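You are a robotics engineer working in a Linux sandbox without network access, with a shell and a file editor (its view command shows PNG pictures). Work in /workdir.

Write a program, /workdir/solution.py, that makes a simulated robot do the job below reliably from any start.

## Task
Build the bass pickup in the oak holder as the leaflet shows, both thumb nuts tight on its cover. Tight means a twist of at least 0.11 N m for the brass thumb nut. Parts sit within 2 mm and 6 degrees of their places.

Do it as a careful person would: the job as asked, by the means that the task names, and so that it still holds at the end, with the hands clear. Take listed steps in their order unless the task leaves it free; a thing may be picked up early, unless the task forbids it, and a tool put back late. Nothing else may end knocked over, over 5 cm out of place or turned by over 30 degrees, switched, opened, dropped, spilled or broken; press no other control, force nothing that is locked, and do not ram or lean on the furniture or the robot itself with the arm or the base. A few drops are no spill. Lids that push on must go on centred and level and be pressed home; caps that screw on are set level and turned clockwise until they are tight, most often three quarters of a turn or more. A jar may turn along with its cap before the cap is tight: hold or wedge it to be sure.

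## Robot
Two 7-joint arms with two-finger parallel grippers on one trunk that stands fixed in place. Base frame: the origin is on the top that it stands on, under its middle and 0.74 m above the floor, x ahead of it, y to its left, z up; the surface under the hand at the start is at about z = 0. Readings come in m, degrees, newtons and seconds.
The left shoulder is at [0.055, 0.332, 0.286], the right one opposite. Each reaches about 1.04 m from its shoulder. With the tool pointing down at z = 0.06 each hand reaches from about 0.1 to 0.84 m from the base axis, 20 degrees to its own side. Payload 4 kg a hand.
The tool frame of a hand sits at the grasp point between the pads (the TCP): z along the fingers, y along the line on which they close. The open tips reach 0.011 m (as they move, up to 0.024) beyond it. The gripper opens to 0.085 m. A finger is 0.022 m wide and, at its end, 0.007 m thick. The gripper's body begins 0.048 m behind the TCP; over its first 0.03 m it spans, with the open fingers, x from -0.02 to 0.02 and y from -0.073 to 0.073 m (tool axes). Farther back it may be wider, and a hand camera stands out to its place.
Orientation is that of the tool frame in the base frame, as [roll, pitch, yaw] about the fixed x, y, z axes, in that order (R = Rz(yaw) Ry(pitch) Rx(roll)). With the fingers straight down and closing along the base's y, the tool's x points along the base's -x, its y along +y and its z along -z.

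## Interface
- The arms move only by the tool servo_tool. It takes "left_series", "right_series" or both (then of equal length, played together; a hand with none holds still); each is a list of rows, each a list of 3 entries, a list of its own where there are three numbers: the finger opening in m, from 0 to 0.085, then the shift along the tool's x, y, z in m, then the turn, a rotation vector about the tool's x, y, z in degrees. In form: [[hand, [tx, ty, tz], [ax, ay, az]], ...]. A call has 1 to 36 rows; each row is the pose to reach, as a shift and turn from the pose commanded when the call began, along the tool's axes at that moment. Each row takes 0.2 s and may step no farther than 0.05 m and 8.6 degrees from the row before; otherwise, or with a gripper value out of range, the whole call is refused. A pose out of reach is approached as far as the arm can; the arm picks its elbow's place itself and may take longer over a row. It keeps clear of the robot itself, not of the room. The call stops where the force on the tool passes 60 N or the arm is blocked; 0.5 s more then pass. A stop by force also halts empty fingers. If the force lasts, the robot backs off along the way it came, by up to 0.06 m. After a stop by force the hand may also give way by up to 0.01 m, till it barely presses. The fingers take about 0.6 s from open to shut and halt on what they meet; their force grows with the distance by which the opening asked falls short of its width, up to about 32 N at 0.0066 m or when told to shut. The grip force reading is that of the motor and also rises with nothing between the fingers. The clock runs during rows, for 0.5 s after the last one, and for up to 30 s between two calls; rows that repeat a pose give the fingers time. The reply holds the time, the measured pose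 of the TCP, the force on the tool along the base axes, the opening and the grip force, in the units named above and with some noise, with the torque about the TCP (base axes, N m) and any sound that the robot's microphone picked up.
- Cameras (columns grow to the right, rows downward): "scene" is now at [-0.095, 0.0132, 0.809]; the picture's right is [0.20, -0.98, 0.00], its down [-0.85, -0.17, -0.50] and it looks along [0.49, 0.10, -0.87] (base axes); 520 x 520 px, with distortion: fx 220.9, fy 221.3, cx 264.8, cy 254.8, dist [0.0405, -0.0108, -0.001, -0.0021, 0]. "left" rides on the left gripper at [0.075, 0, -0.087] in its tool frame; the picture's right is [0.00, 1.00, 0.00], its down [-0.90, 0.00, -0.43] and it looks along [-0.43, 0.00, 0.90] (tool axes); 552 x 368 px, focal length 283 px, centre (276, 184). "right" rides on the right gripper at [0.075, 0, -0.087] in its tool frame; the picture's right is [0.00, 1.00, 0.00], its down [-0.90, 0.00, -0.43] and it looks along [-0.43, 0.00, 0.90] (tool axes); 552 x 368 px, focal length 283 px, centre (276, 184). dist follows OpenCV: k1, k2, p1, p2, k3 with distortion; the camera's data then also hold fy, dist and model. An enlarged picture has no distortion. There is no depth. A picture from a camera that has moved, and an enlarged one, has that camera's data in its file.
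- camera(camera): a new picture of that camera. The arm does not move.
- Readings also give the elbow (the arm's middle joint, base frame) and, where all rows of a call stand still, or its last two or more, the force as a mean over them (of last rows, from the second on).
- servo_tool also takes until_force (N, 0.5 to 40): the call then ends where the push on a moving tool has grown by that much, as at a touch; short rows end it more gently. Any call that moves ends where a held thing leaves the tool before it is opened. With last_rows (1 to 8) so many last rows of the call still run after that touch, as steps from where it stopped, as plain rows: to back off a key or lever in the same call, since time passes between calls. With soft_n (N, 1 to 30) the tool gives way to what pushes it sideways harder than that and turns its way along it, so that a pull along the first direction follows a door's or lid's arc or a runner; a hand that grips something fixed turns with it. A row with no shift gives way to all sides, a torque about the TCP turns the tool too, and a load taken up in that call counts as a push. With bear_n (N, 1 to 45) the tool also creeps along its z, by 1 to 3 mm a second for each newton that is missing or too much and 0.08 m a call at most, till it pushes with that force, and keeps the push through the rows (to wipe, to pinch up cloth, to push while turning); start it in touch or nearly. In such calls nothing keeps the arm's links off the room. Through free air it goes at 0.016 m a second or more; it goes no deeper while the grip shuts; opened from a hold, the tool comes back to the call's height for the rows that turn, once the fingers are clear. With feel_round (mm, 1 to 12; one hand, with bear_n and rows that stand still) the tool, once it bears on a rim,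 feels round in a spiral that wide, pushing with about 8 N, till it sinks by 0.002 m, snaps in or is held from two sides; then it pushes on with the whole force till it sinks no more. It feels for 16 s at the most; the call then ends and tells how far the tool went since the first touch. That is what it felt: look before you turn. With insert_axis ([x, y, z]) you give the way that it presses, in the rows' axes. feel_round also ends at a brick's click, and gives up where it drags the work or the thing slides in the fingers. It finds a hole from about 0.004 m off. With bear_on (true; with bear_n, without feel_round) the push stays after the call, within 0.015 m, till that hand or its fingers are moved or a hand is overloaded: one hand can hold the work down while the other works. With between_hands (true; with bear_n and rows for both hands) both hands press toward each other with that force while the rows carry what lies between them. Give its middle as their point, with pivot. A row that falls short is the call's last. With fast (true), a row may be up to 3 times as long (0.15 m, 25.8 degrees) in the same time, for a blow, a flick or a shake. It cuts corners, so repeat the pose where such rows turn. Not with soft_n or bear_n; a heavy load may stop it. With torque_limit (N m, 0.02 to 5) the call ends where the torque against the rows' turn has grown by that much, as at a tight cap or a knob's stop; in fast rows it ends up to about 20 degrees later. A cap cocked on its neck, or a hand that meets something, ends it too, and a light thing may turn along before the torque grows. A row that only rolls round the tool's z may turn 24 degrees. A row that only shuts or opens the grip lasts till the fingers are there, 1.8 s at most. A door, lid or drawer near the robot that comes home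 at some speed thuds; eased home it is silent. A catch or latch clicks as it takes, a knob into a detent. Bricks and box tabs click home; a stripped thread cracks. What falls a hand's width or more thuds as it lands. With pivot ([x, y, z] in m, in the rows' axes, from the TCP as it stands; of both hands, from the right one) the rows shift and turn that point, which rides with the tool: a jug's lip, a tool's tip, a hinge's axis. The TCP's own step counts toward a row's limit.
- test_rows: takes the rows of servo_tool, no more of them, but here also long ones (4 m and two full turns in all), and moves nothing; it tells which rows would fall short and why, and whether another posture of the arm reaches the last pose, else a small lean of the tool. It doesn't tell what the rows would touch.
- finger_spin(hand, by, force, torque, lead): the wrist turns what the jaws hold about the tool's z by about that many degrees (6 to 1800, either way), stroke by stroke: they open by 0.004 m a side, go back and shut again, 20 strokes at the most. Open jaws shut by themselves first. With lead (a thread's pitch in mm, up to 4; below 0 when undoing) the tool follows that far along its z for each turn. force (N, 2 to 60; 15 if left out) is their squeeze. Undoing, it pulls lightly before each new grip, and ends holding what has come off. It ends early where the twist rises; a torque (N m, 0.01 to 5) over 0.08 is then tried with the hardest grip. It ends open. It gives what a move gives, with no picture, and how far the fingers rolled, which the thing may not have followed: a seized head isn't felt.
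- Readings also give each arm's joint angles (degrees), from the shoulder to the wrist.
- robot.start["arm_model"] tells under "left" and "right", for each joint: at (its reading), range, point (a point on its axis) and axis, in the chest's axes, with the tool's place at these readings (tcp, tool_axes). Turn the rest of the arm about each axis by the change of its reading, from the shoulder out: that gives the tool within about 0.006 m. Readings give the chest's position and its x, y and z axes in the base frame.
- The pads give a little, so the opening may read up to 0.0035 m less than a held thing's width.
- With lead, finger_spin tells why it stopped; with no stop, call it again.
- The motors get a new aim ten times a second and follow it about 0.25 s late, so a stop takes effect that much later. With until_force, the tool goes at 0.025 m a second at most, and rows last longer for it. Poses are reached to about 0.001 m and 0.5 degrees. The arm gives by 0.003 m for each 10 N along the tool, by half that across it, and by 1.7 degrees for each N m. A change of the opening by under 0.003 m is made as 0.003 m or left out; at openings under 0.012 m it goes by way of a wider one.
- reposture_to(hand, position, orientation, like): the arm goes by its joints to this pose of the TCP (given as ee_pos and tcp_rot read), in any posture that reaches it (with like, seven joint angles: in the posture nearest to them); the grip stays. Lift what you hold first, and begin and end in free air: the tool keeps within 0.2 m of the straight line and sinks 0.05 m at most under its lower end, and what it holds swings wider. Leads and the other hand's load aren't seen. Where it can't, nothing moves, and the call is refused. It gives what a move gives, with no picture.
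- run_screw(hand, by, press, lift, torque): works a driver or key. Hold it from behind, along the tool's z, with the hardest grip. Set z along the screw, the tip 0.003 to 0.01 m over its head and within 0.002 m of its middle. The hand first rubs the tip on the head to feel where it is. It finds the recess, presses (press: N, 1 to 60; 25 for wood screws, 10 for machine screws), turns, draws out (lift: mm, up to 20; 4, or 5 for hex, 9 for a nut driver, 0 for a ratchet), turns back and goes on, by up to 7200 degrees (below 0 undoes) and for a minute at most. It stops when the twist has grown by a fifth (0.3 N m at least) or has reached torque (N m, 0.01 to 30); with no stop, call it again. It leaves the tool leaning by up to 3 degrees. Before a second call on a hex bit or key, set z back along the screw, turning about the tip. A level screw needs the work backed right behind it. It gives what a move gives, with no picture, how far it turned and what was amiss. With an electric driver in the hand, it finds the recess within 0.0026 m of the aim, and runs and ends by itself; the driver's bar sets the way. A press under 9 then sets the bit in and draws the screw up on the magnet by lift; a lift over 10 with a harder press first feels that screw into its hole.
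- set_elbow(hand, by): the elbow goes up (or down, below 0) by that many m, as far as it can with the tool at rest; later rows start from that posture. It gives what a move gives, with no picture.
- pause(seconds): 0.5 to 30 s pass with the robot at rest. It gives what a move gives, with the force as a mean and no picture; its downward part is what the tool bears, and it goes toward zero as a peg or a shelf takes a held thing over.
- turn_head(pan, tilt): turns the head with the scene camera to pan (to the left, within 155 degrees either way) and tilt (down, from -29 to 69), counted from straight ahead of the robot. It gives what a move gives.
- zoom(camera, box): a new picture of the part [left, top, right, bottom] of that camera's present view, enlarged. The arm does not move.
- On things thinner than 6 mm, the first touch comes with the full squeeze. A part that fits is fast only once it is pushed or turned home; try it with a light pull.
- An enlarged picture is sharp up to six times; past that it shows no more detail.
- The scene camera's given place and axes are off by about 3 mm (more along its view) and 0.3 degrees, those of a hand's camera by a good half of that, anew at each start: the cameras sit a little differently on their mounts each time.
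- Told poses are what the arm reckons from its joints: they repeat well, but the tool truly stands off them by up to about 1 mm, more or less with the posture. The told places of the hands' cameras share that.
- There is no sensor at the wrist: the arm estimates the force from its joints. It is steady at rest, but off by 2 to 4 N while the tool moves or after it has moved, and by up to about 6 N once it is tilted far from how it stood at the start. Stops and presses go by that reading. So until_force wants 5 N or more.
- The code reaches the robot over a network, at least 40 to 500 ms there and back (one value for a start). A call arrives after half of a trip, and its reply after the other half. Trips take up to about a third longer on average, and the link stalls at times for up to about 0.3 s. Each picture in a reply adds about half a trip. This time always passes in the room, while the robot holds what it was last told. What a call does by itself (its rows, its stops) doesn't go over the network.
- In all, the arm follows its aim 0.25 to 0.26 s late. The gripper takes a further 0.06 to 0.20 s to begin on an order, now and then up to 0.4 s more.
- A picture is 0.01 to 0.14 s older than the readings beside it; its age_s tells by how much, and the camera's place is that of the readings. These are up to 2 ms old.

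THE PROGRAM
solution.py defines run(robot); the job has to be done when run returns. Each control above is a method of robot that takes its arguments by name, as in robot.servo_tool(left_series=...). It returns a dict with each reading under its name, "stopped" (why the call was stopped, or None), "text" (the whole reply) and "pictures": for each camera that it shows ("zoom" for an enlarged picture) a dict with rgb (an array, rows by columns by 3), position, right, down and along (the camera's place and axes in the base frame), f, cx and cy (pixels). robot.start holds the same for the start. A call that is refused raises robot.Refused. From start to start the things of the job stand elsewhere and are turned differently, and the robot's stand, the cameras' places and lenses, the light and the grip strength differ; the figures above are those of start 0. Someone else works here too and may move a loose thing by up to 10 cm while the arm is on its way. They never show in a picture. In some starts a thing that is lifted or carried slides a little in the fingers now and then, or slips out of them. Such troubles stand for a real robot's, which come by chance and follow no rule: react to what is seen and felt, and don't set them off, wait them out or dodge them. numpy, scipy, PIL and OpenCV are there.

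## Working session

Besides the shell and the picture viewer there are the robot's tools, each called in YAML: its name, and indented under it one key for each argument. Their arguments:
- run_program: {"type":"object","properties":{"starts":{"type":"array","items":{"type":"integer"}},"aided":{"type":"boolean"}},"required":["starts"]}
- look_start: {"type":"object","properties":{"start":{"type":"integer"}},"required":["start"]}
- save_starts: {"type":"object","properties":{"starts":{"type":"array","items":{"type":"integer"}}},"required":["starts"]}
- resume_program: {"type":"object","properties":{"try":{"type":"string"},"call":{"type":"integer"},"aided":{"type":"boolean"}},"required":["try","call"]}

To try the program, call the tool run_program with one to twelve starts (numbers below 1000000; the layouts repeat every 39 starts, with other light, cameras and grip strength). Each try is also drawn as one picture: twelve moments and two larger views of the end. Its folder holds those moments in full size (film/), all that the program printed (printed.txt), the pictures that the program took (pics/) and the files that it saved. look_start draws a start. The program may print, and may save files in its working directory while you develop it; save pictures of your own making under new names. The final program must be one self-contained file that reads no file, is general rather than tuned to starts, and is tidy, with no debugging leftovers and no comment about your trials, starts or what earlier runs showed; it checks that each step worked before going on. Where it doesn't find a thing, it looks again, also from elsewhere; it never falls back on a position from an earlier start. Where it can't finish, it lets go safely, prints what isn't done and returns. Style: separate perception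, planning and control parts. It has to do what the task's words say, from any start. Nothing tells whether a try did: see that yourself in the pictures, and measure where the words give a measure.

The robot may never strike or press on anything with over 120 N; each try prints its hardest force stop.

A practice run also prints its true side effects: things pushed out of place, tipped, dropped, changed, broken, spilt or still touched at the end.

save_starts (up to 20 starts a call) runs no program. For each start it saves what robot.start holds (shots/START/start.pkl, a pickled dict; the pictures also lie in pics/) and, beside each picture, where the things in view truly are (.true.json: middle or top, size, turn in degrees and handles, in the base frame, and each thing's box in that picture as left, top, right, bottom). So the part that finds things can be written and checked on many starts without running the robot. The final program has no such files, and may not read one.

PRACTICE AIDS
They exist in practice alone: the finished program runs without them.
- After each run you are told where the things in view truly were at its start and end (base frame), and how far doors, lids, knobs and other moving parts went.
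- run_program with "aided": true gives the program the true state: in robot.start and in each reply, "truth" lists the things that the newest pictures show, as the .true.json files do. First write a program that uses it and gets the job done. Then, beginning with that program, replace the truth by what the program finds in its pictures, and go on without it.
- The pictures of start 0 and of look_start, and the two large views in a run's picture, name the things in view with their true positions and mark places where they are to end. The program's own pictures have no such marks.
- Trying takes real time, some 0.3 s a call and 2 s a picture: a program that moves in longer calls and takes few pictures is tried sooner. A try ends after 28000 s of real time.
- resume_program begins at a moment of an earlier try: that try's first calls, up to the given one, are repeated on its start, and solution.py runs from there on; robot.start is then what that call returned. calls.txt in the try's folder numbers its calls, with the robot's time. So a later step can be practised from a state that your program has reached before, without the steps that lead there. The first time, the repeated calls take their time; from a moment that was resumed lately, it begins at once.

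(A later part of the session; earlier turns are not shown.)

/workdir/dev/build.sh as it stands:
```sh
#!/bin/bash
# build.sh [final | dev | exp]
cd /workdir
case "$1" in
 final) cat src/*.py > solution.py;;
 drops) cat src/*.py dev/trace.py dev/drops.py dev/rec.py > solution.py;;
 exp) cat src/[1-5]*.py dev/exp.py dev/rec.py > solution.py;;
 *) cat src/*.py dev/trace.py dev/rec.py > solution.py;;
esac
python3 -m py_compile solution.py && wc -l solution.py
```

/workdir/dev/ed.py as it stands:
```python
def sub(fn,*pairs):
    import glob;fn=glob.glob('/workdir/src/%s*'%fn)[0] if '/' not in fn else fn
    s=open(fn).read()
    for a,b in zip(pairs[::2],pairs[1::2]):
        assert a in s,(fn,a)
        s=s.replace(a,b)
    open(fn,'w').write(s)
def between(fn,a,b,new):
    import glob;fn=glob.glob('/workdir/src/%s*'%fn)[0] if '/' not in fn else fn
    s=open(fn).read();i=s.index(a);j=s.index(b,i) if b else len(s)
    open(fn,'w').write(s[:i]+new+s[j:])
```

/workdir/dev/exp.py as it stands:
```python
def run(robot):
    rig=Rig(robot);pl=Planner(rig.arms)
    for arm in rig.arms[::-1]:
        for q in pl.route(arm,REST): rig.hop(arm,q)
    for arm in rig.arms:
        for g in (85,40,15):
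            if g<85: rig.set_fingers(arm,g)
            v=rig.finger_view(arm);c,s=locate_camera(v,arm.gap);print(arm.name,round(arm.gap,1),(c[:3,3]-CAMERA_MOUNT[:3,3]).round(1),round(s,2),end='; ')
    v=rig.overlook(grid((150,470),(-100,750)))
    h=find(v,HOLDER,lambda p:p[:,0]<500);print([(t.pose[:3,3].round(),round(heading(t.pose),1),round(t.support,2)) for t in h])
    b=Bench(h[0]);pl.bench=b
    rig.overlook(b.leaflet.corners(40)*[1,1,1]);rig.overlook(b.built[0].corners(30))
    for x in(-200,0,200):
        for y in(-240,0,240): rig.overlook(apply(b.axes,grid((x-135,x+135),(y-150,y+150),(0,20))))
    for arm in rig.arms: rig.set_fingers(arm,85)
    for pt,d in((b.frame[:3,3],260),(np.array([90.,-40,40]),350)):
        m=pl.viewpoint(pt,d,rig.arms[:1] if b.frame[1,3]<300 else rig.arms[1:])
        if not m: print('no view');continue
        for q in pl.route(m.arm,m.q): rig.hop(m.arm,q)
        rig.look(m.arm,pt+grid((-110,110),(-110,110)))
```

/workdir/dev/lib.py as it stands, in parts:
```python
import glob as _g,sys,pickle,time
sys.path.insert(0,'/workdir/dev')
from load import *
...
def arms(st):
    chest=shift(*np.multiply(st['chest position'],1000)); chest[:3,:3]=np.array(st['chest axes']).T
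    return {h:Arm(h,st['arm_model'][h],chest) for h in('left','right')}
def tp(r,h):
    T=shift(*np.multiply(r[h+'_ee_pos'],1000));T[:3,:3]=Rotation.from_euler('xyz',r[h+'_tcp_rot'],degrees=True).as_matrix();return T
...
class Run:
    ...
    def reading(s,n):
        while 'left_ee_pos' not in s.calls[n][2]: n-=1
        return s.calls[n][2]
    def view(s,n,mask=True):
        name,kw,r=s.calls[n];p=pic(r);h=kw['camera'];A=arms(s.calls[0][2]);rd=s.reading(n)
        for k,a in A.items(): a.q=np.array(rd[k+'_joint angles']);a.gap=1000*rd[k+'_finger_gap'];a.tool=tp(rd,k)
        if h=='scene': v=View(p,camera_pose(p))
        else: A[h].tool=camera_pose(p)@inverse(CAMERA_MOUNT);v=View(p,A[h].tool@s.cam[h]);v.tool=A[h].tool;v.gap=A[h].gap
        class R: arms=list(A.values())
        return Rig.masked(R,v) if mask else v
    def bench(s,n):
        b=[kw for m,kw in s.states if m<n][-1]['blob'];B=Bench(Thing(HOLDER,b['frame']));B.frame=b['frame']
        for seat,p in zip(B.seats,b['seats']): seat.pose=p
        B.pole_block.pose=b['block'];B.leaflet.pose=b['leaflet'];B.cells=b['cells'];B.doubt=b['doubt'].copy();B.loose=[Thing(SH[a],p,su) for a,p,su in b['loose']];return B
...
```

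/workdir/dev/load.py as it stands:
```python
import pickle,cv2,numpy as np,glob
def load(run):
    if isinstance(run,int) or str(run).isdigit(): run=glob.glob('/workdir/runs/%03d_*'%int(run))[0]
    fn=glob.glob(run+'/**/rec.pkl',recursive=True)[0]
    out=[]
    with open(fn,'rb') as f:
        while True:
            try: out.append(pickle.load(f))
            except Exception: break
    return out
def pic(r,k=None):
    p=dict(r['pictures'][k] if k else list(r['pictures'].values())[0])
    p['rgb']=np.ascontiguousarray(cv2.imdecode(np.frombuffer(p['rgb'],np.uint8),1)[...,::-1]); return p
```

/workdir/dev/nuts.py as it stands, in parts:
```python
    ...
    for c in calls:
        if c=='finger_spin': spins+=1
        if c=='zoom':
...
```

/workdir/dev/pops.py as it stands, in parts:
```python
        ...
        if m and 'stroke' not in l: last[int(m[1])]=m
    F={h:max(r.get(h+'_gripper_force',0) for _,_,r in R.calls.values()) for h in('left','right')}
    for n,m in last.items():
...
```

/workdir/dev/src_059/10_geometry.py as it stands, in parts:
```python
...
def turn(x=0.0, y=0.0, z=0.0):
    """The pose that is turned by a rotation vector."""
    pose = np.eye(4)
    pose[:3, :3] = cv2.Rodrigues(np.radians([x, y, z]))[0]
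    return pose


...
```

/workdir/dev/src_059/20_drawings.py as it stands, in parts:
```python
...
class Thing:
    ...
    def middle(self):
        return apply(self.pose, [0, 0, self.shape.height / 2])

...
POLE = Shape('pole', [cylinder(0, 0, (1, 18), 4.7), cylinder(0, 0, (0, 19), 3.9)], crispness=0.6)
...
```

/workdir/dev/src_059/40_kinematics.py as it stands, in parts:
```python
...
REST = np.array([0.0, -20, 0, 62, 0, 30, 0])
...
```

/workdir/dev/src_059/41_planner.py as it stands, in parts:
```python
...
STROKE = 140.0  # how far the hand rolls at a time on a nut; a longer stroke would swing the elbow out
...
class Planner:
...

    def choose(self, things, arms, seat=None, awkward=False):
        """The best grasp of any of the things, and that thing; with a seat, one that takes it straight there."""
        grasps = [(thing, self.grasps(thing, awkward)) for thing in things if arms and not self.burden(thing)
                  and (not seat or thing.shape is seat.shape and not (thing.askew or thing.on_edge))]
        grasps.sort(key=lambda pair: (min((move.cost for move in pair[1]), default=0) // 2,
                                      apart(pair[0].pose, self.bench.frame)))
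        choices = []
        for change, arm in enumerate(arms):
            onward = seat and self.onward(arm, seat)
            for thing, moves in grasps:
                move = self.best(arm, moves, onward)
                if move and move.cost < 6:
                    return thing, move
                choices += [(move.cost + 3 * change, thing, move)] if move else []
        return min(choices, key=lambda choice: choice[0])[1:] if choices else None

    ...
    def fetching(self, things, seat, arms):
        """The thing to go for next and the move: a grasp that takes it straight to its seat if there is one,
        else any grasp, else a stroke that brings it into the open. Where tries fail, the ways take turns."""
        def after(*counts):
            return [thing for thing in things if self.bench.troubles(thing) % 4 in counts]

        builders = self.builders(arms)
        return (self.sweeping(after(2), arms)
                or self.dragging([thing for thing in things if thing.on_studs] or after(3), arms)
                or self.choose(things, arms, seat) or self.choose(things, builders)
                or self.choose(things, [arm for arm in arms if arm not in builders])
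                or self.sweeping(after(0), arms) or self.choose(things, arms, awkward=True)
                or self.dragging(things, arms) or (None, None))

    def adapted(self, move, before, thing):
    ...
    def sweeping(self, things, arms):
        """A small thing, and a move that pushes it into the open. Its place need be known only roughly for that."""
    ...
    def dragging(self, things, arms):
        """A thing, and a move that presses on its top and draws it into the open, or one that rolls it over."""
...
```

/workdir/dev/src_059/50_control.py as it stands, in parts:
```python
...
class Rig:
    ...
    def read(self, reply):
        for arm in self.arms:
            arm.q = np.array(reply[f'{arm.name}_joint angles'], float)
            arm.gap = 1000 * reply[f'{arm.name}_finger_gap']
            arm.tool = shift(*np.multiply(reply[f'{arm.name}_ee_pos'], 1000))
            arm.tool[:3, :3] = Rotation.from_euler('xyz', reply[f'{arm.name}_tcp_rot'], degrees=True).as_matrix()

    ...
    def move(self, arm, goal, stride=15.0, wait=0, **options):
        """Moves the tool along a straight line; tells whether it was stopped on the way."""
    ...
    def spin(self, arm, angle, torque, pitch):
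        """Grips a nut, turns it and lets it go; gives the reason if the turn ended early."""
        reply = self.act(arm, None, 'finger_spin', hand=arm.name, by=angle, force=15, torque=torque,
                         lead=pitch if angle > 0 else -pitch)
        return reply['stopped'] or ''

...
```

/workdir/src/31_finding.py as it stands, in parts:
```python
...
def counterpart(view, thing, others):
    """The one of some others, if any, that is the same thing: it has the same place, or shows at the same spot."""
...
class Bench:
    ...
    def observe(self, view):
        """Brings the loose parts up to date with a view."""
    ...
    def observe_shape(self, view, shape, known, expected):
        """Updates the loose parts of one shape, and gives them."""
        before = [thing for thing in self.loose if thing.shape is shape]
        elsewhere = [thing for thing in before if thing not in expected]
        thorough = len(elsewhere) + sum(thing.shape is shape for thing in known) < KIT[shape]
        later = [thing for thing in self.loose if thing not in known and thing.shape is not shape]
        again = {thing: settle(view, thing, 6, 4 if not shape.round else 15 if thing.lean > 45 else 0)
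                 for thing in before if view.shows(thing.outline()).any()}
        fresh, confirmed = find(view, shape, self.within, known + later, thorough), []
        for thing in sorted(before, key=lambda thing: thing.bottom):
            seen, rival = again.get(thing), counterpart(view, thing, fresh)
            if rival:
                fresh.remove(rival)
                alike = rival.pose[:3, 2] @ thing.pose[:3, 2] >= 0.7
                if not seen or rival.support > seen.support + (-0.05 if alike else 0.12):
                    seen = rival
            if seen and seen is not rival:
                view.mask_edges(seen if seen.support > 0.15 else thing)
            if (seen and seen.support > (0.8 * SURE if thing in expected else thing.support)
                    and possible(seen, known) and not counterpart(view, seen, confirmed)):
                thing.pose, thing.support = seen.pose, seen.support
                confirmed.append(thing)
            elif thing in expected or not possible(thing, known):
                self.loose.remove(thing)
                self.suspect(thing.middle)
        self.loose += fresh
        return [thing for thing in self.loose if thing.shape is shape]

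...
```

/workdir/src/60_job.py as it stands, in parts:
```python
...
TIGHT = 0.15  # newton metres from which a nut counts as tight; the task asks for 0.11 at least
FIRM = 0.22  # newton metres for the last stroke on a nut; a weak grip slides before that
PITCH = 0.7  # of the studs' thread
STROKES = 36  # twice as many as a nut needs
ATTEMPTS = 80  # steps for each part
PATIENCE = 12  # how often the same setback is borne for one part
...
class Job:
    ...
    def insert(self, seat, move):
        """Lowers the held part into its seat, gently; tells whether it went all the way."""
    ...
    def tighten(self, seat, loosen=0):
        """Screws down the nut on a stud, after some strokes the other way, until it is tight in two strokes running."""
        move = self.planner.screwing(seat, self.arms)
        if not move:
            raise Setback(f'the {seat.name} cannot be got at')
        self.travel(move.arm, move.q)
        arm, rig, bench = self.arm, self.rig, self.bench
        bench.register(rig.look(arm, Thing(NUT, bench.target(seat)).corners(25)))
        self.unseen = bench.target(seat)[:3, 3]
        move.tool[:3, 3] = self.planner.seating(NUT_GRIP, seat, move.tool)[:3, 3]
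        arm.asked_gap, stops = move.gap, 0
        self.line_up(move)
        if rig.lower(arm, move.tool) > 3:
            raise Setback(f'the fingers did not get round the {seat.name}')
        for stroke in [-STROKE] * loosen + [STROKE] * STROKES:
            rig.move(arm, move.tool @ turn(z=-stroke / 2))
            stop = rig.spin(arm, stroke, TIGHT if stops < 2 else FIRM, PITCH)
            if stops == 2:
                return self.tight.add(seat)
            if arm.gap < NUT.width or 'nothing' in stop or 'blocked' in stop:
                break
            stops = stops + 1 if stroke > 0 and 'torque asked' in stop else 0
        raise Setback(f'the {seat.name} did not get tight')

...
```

```bash
cd /workdir && cat > dev/tights.py <<'EOF'
import sys,glob
sys.path.insert(0,'/workdir/dev')
from load import *
import numpy as np
rows=[]
for d in sorted(sum([glob.glob(f'/workdir/runs/{a}_start*') for a in sys.argv[1:]],[])):
    try: L=load(d)
    except Exception: continue
    C=[(n,name,kw,r) for n,name,kw,r,t in L if not name.startswith('note')]
    force={h:max([r.get(h+'_gripper_force',0) for n,name,kw,r in C if isinstance(r,dict)]) for h in('left','right')}
    pat,h='',None
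    for n,name,kw,r in C+[(0,'zoom',{},{})]:
        if name=='finger_spin':
            h=kw['hand'];hit='torque asked' in (r['stopped'] or '');pat+=('F' if hit else 'f') if kw['torque']>.2 else 'T' if hit else '.' if not r['stopped'] else '?'
        elif name=='zoom' and pat: rows.append((force[h],d[-12:].replace('_start','_'),h[0],len(pat)-len(pat.lstrip('.')),pat.lstrip('.')));pat=''
import collections
print(len(rows),collections.Counter(r[4] for r in rows).most_common(14))
print('first stop at',collections.Counter(r[3] for r in rows))
print('force range',np.percentile([r[0] for r in rows],[0,10,50,90,100]))
for r in sorted(rows):
    if r[4] not in('TTF','TTf'): print(r)
print('f share by force',[(lo,round(np.mean([r[4][-1]=='f' for r in rows if lo<=r[0]<lo+3]),2),sum(lo<=r[0]<lo+3 for r in rows)) for lo in range(21,42,3) if any(lo<=r[0]<lo+3 for r in rows)])
EOF
python3 dev/tights.py 040 043 050 052 059 061 2>&1 | cut -c1-400; python3 - <<'EOF'
exec(open('/workdir/dev/lib.py').read())
R=Run('061_168')
for n in (560,562,564,566,568,570,580,582,584,586):
    r=R.calls[n][2];h=R.calls[n][1]['hand'];print(n,r['fingers rolled'],r['strokes'],round(r['time']-R.calls[n-1][2]['time'],1),r[h+'_ft_torque'],end=' | ')
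EOF
```

```text
139 [('TTF', 94), ('TTf', 32), ('?TTf', 6), ('T.TTf', 3), ('T.T..TTf', 1), ('TTTTF', 1), ('T........TTf', 1), ('?TTF', 1)]
first stop at Counter({16: 66, 15: 66, 17: 4, 18: 2, 0: 1})
force range [20.5  25.22 33.6  43.5  45.8 ]
(20.5, '061_168', 'r', 16, 'T........TTf')
(20.6, '061_168', 'l', 15, '?TTf')
(21.5, '/043_91', 'l', 15, '?TTf')
(22.5, '061_167', 'l', 15, '?TTf')
(22.6, '/043_96', 'l', 15, '?TTf')
(23.7, '059_145', 'r', 15, '?TTf')
(24.3, '/043_92', 'l', 15, '?TTf')
(25.4, '/040_80', 'r', 16, 'T.T..TTf')
(26.7, '052_128', 'l', 16, 'T.TTf')
(29.5, '061_171', 'r', 15, '?TTF')
(30.8, '/040_81', 'r', 15, 'T.TTf')
(31.5, '052_127', 'r', 17, 'T.TTf')
(45.5, '052_139', 'l', 0, 'TTTTF')
f share by force [(21, np.float64(1.0), 8), (24, np.float64(0.81), 16), (27, np.float64(0.33), 24), (30, np.float64(0.43), 14), (33, np.float64(0.21), 14), (36, np.float64(0.0), 22), (39, np.float64(0.11), 18)]
560 140.0 2 8.9 [-0.14, 0.45, -0.12] | 562 140.0 2 8.9 [0.07, 0.12, -0.14] | 564 122.0 4 26.8 [-0.13, 0.48, 0.03] | 566 140.0 3 18.3 [-0.17, 0.1, -0.05] | 568 140.0 2 10.6 [-0.01, 0.4, -0.06] | 570 140.0 3 19.0 [-0.12, 0.25, 0.04] | 580 140.0 3 16.7 [-0.14, 0.59, -0.24] | 582 106.0 4 22.5 [-0.17, 0.63, -0.07] | 584 12.0 2 12.2 [0.05, 0.39, -0.01] | 586 140.0 2 10.3 [-0.21, 0.35, -0.11] | 
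```

```bash
cd /workdir && python3 - <<'EOF'
exec(open('/workdir/dev/ed.py').read())
sub('60',"""FIRM = 0.22  # newton""","""TIGHT_ENOUGH = 0.125  # the same, once a weak grip has kept sliding round a nut that should be down by then
FIRM = 0.22  # newton""",
"""STROKES = 36  # twice as many as a nut needs
""","""STROKES = 18  # about as many as a nut needs
""",
"""        for stroke in [-STROKE] * loosen + [STROKE] * STROKES:
            rig.move(arm, move.tool @ turn(z=-stroke / 2))
            stop = rig.spin(arm, stroke, TIGHT if stops < 2 else FIRM, PITCH)
""","""        for count in range(-loosen, 2 * STROKES):
            stroke = -STROKE if count < 0 else STROKE
            torque = FIRM if stops == 2 else TIGHT if count < STROKES + 3 else TIGHT_ENOUGH
            rig.move(arm, move.tool @ turn(z=-stroke / 2))
            stop = rig.spin(arm, stroke, torque, PITCH)
""")
EOF
cat > dev/awk.py <<'EOF'
exec(open('/workdir/dev/lib.py').read())
for a in sys.argv[1:]:
    r,ns=a.split(':');R=Run(r)
    for n in map(int,ns.split(',')):
        B=R.bench(n+1);A=arms(R.calls[0][2]);rd=R.reading(n)
        for k,x in A.items(): x.q=np.array(rd[k+'_joint angles']);x.gap=1000*rd[k+'_finger_gap'];x.tool=x.aim=tp(rd,k)
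        order=sorted(A.values(),key=lambda x:-abs(x.q-REST).max());P=Planner(order);P.bench=B
        for t in [t for t in B.loose if t.shape is POLE]:
            c=P.choose([t],order,awkward=True)
            print(r,n,t.middle.round(),'lean',round(t.lean),c and (c[1].arm.name,round(c[1].cost,1),'gap',c[1].gap,'tilt',round(np.degrees(np.arccos(-c[1].tool[2,2])))))
sp=[r['stopped'] for n,(name,kw,r) in sorted(Run('061_168').calls.items()) if name=='finger_spin' and r['stopped']]
print(set(sp))
EOF
export OMP_NUM_THREADS=1 OPENBLAS_NUM_THREADS=1; (python3 dev/awk.py 061_168:405,414,423,443 059_175:402,425 > /tmp/a.txt 2>&1 & python3 dev/awk.py 061_176:342,351,364,451,465 > /tmp/b.txt 2>&1; wait); cat /tmp/a.txt; head -n -1 /tmp/b.txt
```

```text
061_168 405 [445. 343.   5.] lean 90 ('left', np.float64(0.8), 'gap', np.float64(25.4), 'tilt', 0)
061_168 414 [414. 280.   5.] lean 90 ('left', np.float64(0.2), 'gap', np.float64(25.4), 'tilt', 0)
061_168 423 [408. 259.   5.] lean 90 None
061_168 423 [408. 264.   5.] lean 90 None
061_168 443 [410. 253.   5.] lean 90 ('left', np.float64(0.1), 'gap', np.float64(25.4), 'tilt', 0)
059_175 402 [335. 105.   5.] lean 90 ('right', np.float64(4.4), 'gap', np.float64(25.4), 'tilt', 0)
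059_175 402 [247. 412.   8.] lean 40 ('left', np.float64(34.7), 'gap', np.float64(30.0), 'tilt', 25)
059_175 402 [265. 237.   9.] lean 85 ('right', np.float64(19.3), 'gap', np.float64(36.0), 'tilt', 0)
059_175 425 [265. 226.   9.] lean 85 ('right', np.float64(25.6), 'gap', np.float64(36.0), 'tilt', 12)
059_175 425 [349. 169.   5.] lean 90 ('left', np.float64(1.7), 'gap', np.float64(25.4), 'tilt', 0)
{'the twist at the wrist rose to the torque asked for', 'it turns too hard, or the strokes slip, at about 0.12 N m'}
061_176 342 [477.  19.   9.] lean 0 ('left', np.float64(15.2), 'gap', np.float64(25.4), 'tilt', 42)
061_176 342 [153. 421.   9.] lean 0 None
061_176 342 [132. 491.   5.] lean 90 ('left', np.float64(22.1), 'gap', np.float64(36.0), 'tilt', 25)
061_176 342 [158. 428.  10.] lean 32 None
061_176 351 [477.  19.   9.] lean 0 ('left', np.float64(15.2), 'gap', np.float64(25.4), 'tilt', 42)
061_176 351 [131. 491.   5.] lean 90 ('left', np.float64(23.2), 'gap', np.float64(36.0), 'tilt', 25)
061_176 351 [152. 434.   5.] lean 90 ('left', np.float64(21.8), 'gap', np.float64(36.0), 'tilt', 25)
061_176 364 [477.  19.   9.] lean 0 ('left', np.float64(15.1), 'gap', np.float64(25.4), 'tilt', 42)
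061_176 364 [152. 435.   5.] lean 90 ('left', np.float64(26.3), 'gap', np.float64(29.0), 'tilt', 25)
061_176 364 [156. 465.   5.] lean 90 ('left', np.float64(30.9), 'gap', np.float64(25.0), 'tilt', 25)
061_176 451 [147. 484.   5.] lean 90 ('left', np.float64(22.5), 'gap', np.float64(36.0), 'tilt', 25)
061_176 465 [154. 451.   5.] lean 90 ('left', np.float64(20.9), 'gap', np.float64(34.0), 'tilt', 25)
```

```bash
cd /workdir && python3 - <<'EOF'
exec(open('/workdir/dev/ed.py').read())
sub('41',"""    def choose(self, things, arms, seat=None, awkward=False):
        \"\"\"The best grasp of any of the things, and that thing; with a seat, one that takes it straight there.\"\"\"
""","""    def choose(self, things, arms, seat=None, awkward=False, limit=np.inf):
        \"\"\"The best grasp of any of the things within a limit of cost, and that thing;
        with a seat, one that takes it straight there.\"\"\"
""",
"""                choices += [(move.cost + 3 * change, thing, move)] if move else []
""","""                choices += [(move.cost + 3 * change, thing, move)] if move and move.cost < limit else []
""",
"""                or self.sweeping(after(0), arms) or self.choose(things, arms, awkward=True)
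                or self.dragging(things, arms) or (None, None))
""","""                or self.choose([thing for thing in things if thing.lean > 87], arms, awkward=True, limit=10)
                or self.sweeping(after(0), arms) or self.choose(things, arms, awkward=True)
                or self.dragging(things, arms) or (None, None))
""")
sub('31',"""            seen, rival = again.get(thing), counterpart(view, thing, fresh)
""","""            seen = again.get(thing)
            rival = counterpart(view, thing, fresh) or seen and counterpart(view, seen, fresh)
""")
EOF
awk 'length>120' src/*.py; export OMP_NUM_THREADS=1 OPENBLAS_NUM_THREADS=1; cat > /tmp/t.py <<'EOF'
exec(open('/workdir/dev/lib.py').read())
R=Run('061_168');B=R.bench(420);B.observe(R.view(423));print([(t.middle.round().tolist(),round(float(t.support),2)) for t in B.loose if t.shape is POLE])
EOF
python3 /tmp/t.py; grep "attempt" runs/061_start168/log.txt | awk '$1>500 && $1<535' | cut -c1-80; cat dev/resume.py | head -40
```

```text
[([408.0, 264.0, 5.0], 0.81)]
 506 502.6 attempt == cover open
 510 503.2 attempt == cover done
 516 504.3 attempt == right thumb nut open
# resume.py run call [action]  -> builds solution.py that goes on from the state noted at/before that call
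from lib import *
import subprocess
name,n=sys.argv[1],int(sys.argv[2]);R=Run(name);m,st=[(m,kw) for m,kw in R.states if m<=n][-1];print('state at',m,st['seat'])
b=dict(st['blob'],anchor=R.states[0][1]['blob']['frame'],lenses={k:{a:(np.zeros(pic({'pictures':{'zoom':p}})['rgb'].shape[:2]+(0,)) if a=='rgb' else v) for a,v in p.items()} for k,p in R.calls[0][2]['pictures'].items()},model=R.calls[0][2]['arm_model'],q0=R.calls[0][2])
b.pop('q0')
subprocess.run('dev/build.sh dev',shell=True);s=open('solution.py').read()
code='''
import base64,pickle as _p,zlib
_B=_p.loads(zlib.decompress(base64.b64decode(%r)))
def _resumed(robot):
    robot.start=dict(robot.start,arm_model=_B['model'],pictures=_B['lenses'])
    job=Job(robot);SH={s.name:s for s in KIT};b=_B
    B=job.bench=job.planner.bench=Bench(Thing(HOLDER,b['anchor']));B.frame=b['frame']
    for seat,p in zip(B.seats,b['seats']): seat.pose=p
    B.pole_block.pose=b['block'];B.leaflet.pose=b['leaflet'];B.cells=b['cells'];B.doubt=b['doubt'].copy();B.loose=[Thing(SH[a],p,su) for a,p,su in b['loose']]
    job.tight={s for s in B.seats if s.name in b['tight']}
    for a in job.rig.arms:
        a.camera,a.asked_gap,aim,held=b['arms'][a.name];a.held=held and Thing(SH[held[0]],held[1])
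        if a.name==b['arm']: job.arm=a
    arm=job.arm
    try:
        %s
        for seat in B.seats[1:]: 
            if job.done(seat): continue
            for _ in range(%d):
                try: job.attempt(seat)
                except Setback: pass
                if job.done(seat): break
            else: break
            if seat.name==%r: break
    finally: job.finish()
    print('undone',job.undone()[:3],_SB[:5])
_run=_resumed
'''%(__import__('base64').b64encode(__import__('zlib').compress(pickle.dumps(b))),sys.argv[5] if len(sys.argv)>5 else 'pass',int(sys.argv[4]) if len(sys.argv)>4 else 12,sys.argv[3] if len(sys.argv)>3 else '')
open('solution.py','w').write(s+code)
```

```bash
cd /workdir && python3 dev/resume.py 061_168 516 "right thumb nut" 6 "globals()['TIGHT']=0.2"
```

```text
2503 solution.py
state at 516 right thumb nut
```

resume_program:
  try: "061_start168"
  call: 516

```text
start 168: the program ran to its end; ended at 2131 s after 67 calls; force stops 0; side effects: none; picture: runs/062_start168/film.png
truly, at the start (base frame, m): pickup base plate middle [0.161, 0.113, 0.019], turned 88.0 degrees; bar magnet middle [0.475, 0.368, 0.003], turned 82.0 degrees; wound coil middle [0.061, 0.478, 0.007], turned -85.0 degrees; bar magnet middle [0.404, 0.116, 0.003], turned 69.0 degrees; wound coil middle [0.402, 0.448, 0.007], turned -89.0 degrees; steel pole middle [0.323, 0.504, 0.01], turned -146.0 degrees; steel pole middle [0.451, 0.291, 0.01], turned 150.0 degrees; steel pole middle [0.447, 0.205, 0.01], turned -122.0 degrees; steel pole middle [0.442, 0.57, 0.01], turned -77.0 degrees; steel pole middle [0.448, 0.249, 0.01], turned -158.0 degrees; steel pole middle [0.451, 0.342, 0.005], turned 84.0 degrees; pickup cover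 middle [0.291, 0.031, 0.012], turned 80.0 degrees; brass thumb nut middle [0.39, 0.22, 0.006], turned -113.0 degrees; pickup leaflet middle [0.605, 0.256, 0.133], turned -90.0 degrees; burnt valve middle [0.296, -0.151, 0.063], turned -105.0 degrees; pole block middle [0.259, 0.492, 0.006], turned -90.0 degrees
truly, at the end (base frame, m): pickup base plate middle [0.334, 0.277, 0.035], turned 90.0 degrees; bar magnet middle [0.322, 0.277, 0.024], turned -91.0 degrees; wound coil middle [0.322, 0.277, 0.035], turned -91.0 degrees; bar magnet middle [0.346, 0.276, 0.024], turned 89.0 degrees; wound coil middle [0.346, 0.276, 0.035], turned -91.0 degrees; steel pole middle [0.346, 0.312, 0.037], turned -171.0 degrees; steel pole middle [0.345, 0.276, 0.037], turned -125.0 degrees; steel pole middle [0.322, 0.277, 0.037], turned -169.0 degrees; steel pole middle [0.345, 0.258, 0.037], turned 136.0 degrees; steel pole middle [0.346, 0.294, 0.037], turned 144.0 degrees; steel pole middle [0.321, 0.241, 0.037], turned -99.0 degrees; steel pole middle [0.321, 0.259, 0.037], turned -57.0 degrees; steel pole middle [0.345, 0.24, 0.037], turned 146.0 degrees; steel pole middle [0.322, 0.313, 0.037], turned 169.0 degrees; pickup cover middle [0.334, 0.276, 0.033], turned 89.0 degrees; brass thumb nut middle [0.333, 0.213, 0.051], turned 11.0 degrees
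undone ['left thumb nut'] []
real time 273 cpu 5
```

```bash
cd /workdir && python3 - <<'EOF'
import sys;sys.path.insert(0,'/workdir/dev')
from load import *
print([(kw['torque'],(r['stopped'] or '-')[-17:]) for n,name,kw,r,t in load('runs/062_start168') if name=='finger_spin'][14:])
EOF
rm -rf dev/src_063; cp -r src dev/src_063; dev/build.sh final; awk 'length>120' solution.py; grep -n "print(" solution.py
```

```text
[(0.2, '-'), (0.2, '-'), (0.2, '-'), (0.2, '-'), (0.2, '-'), (0.2, '-'), (0.2, '-'), (0.125, ' torque asked for'), (0.125, ' torque asked for'), (0.22, '-')]
2398 solution.py
2359:                    print(f'Setback at the {seat.name}: {setback}.')
2395:        print(f'Giving up: {reason}.')
2398:    print(f'Not done: {", ".join(undone)}.' if undone else 'The pickup is built and both thumb nuts are tight.')
```

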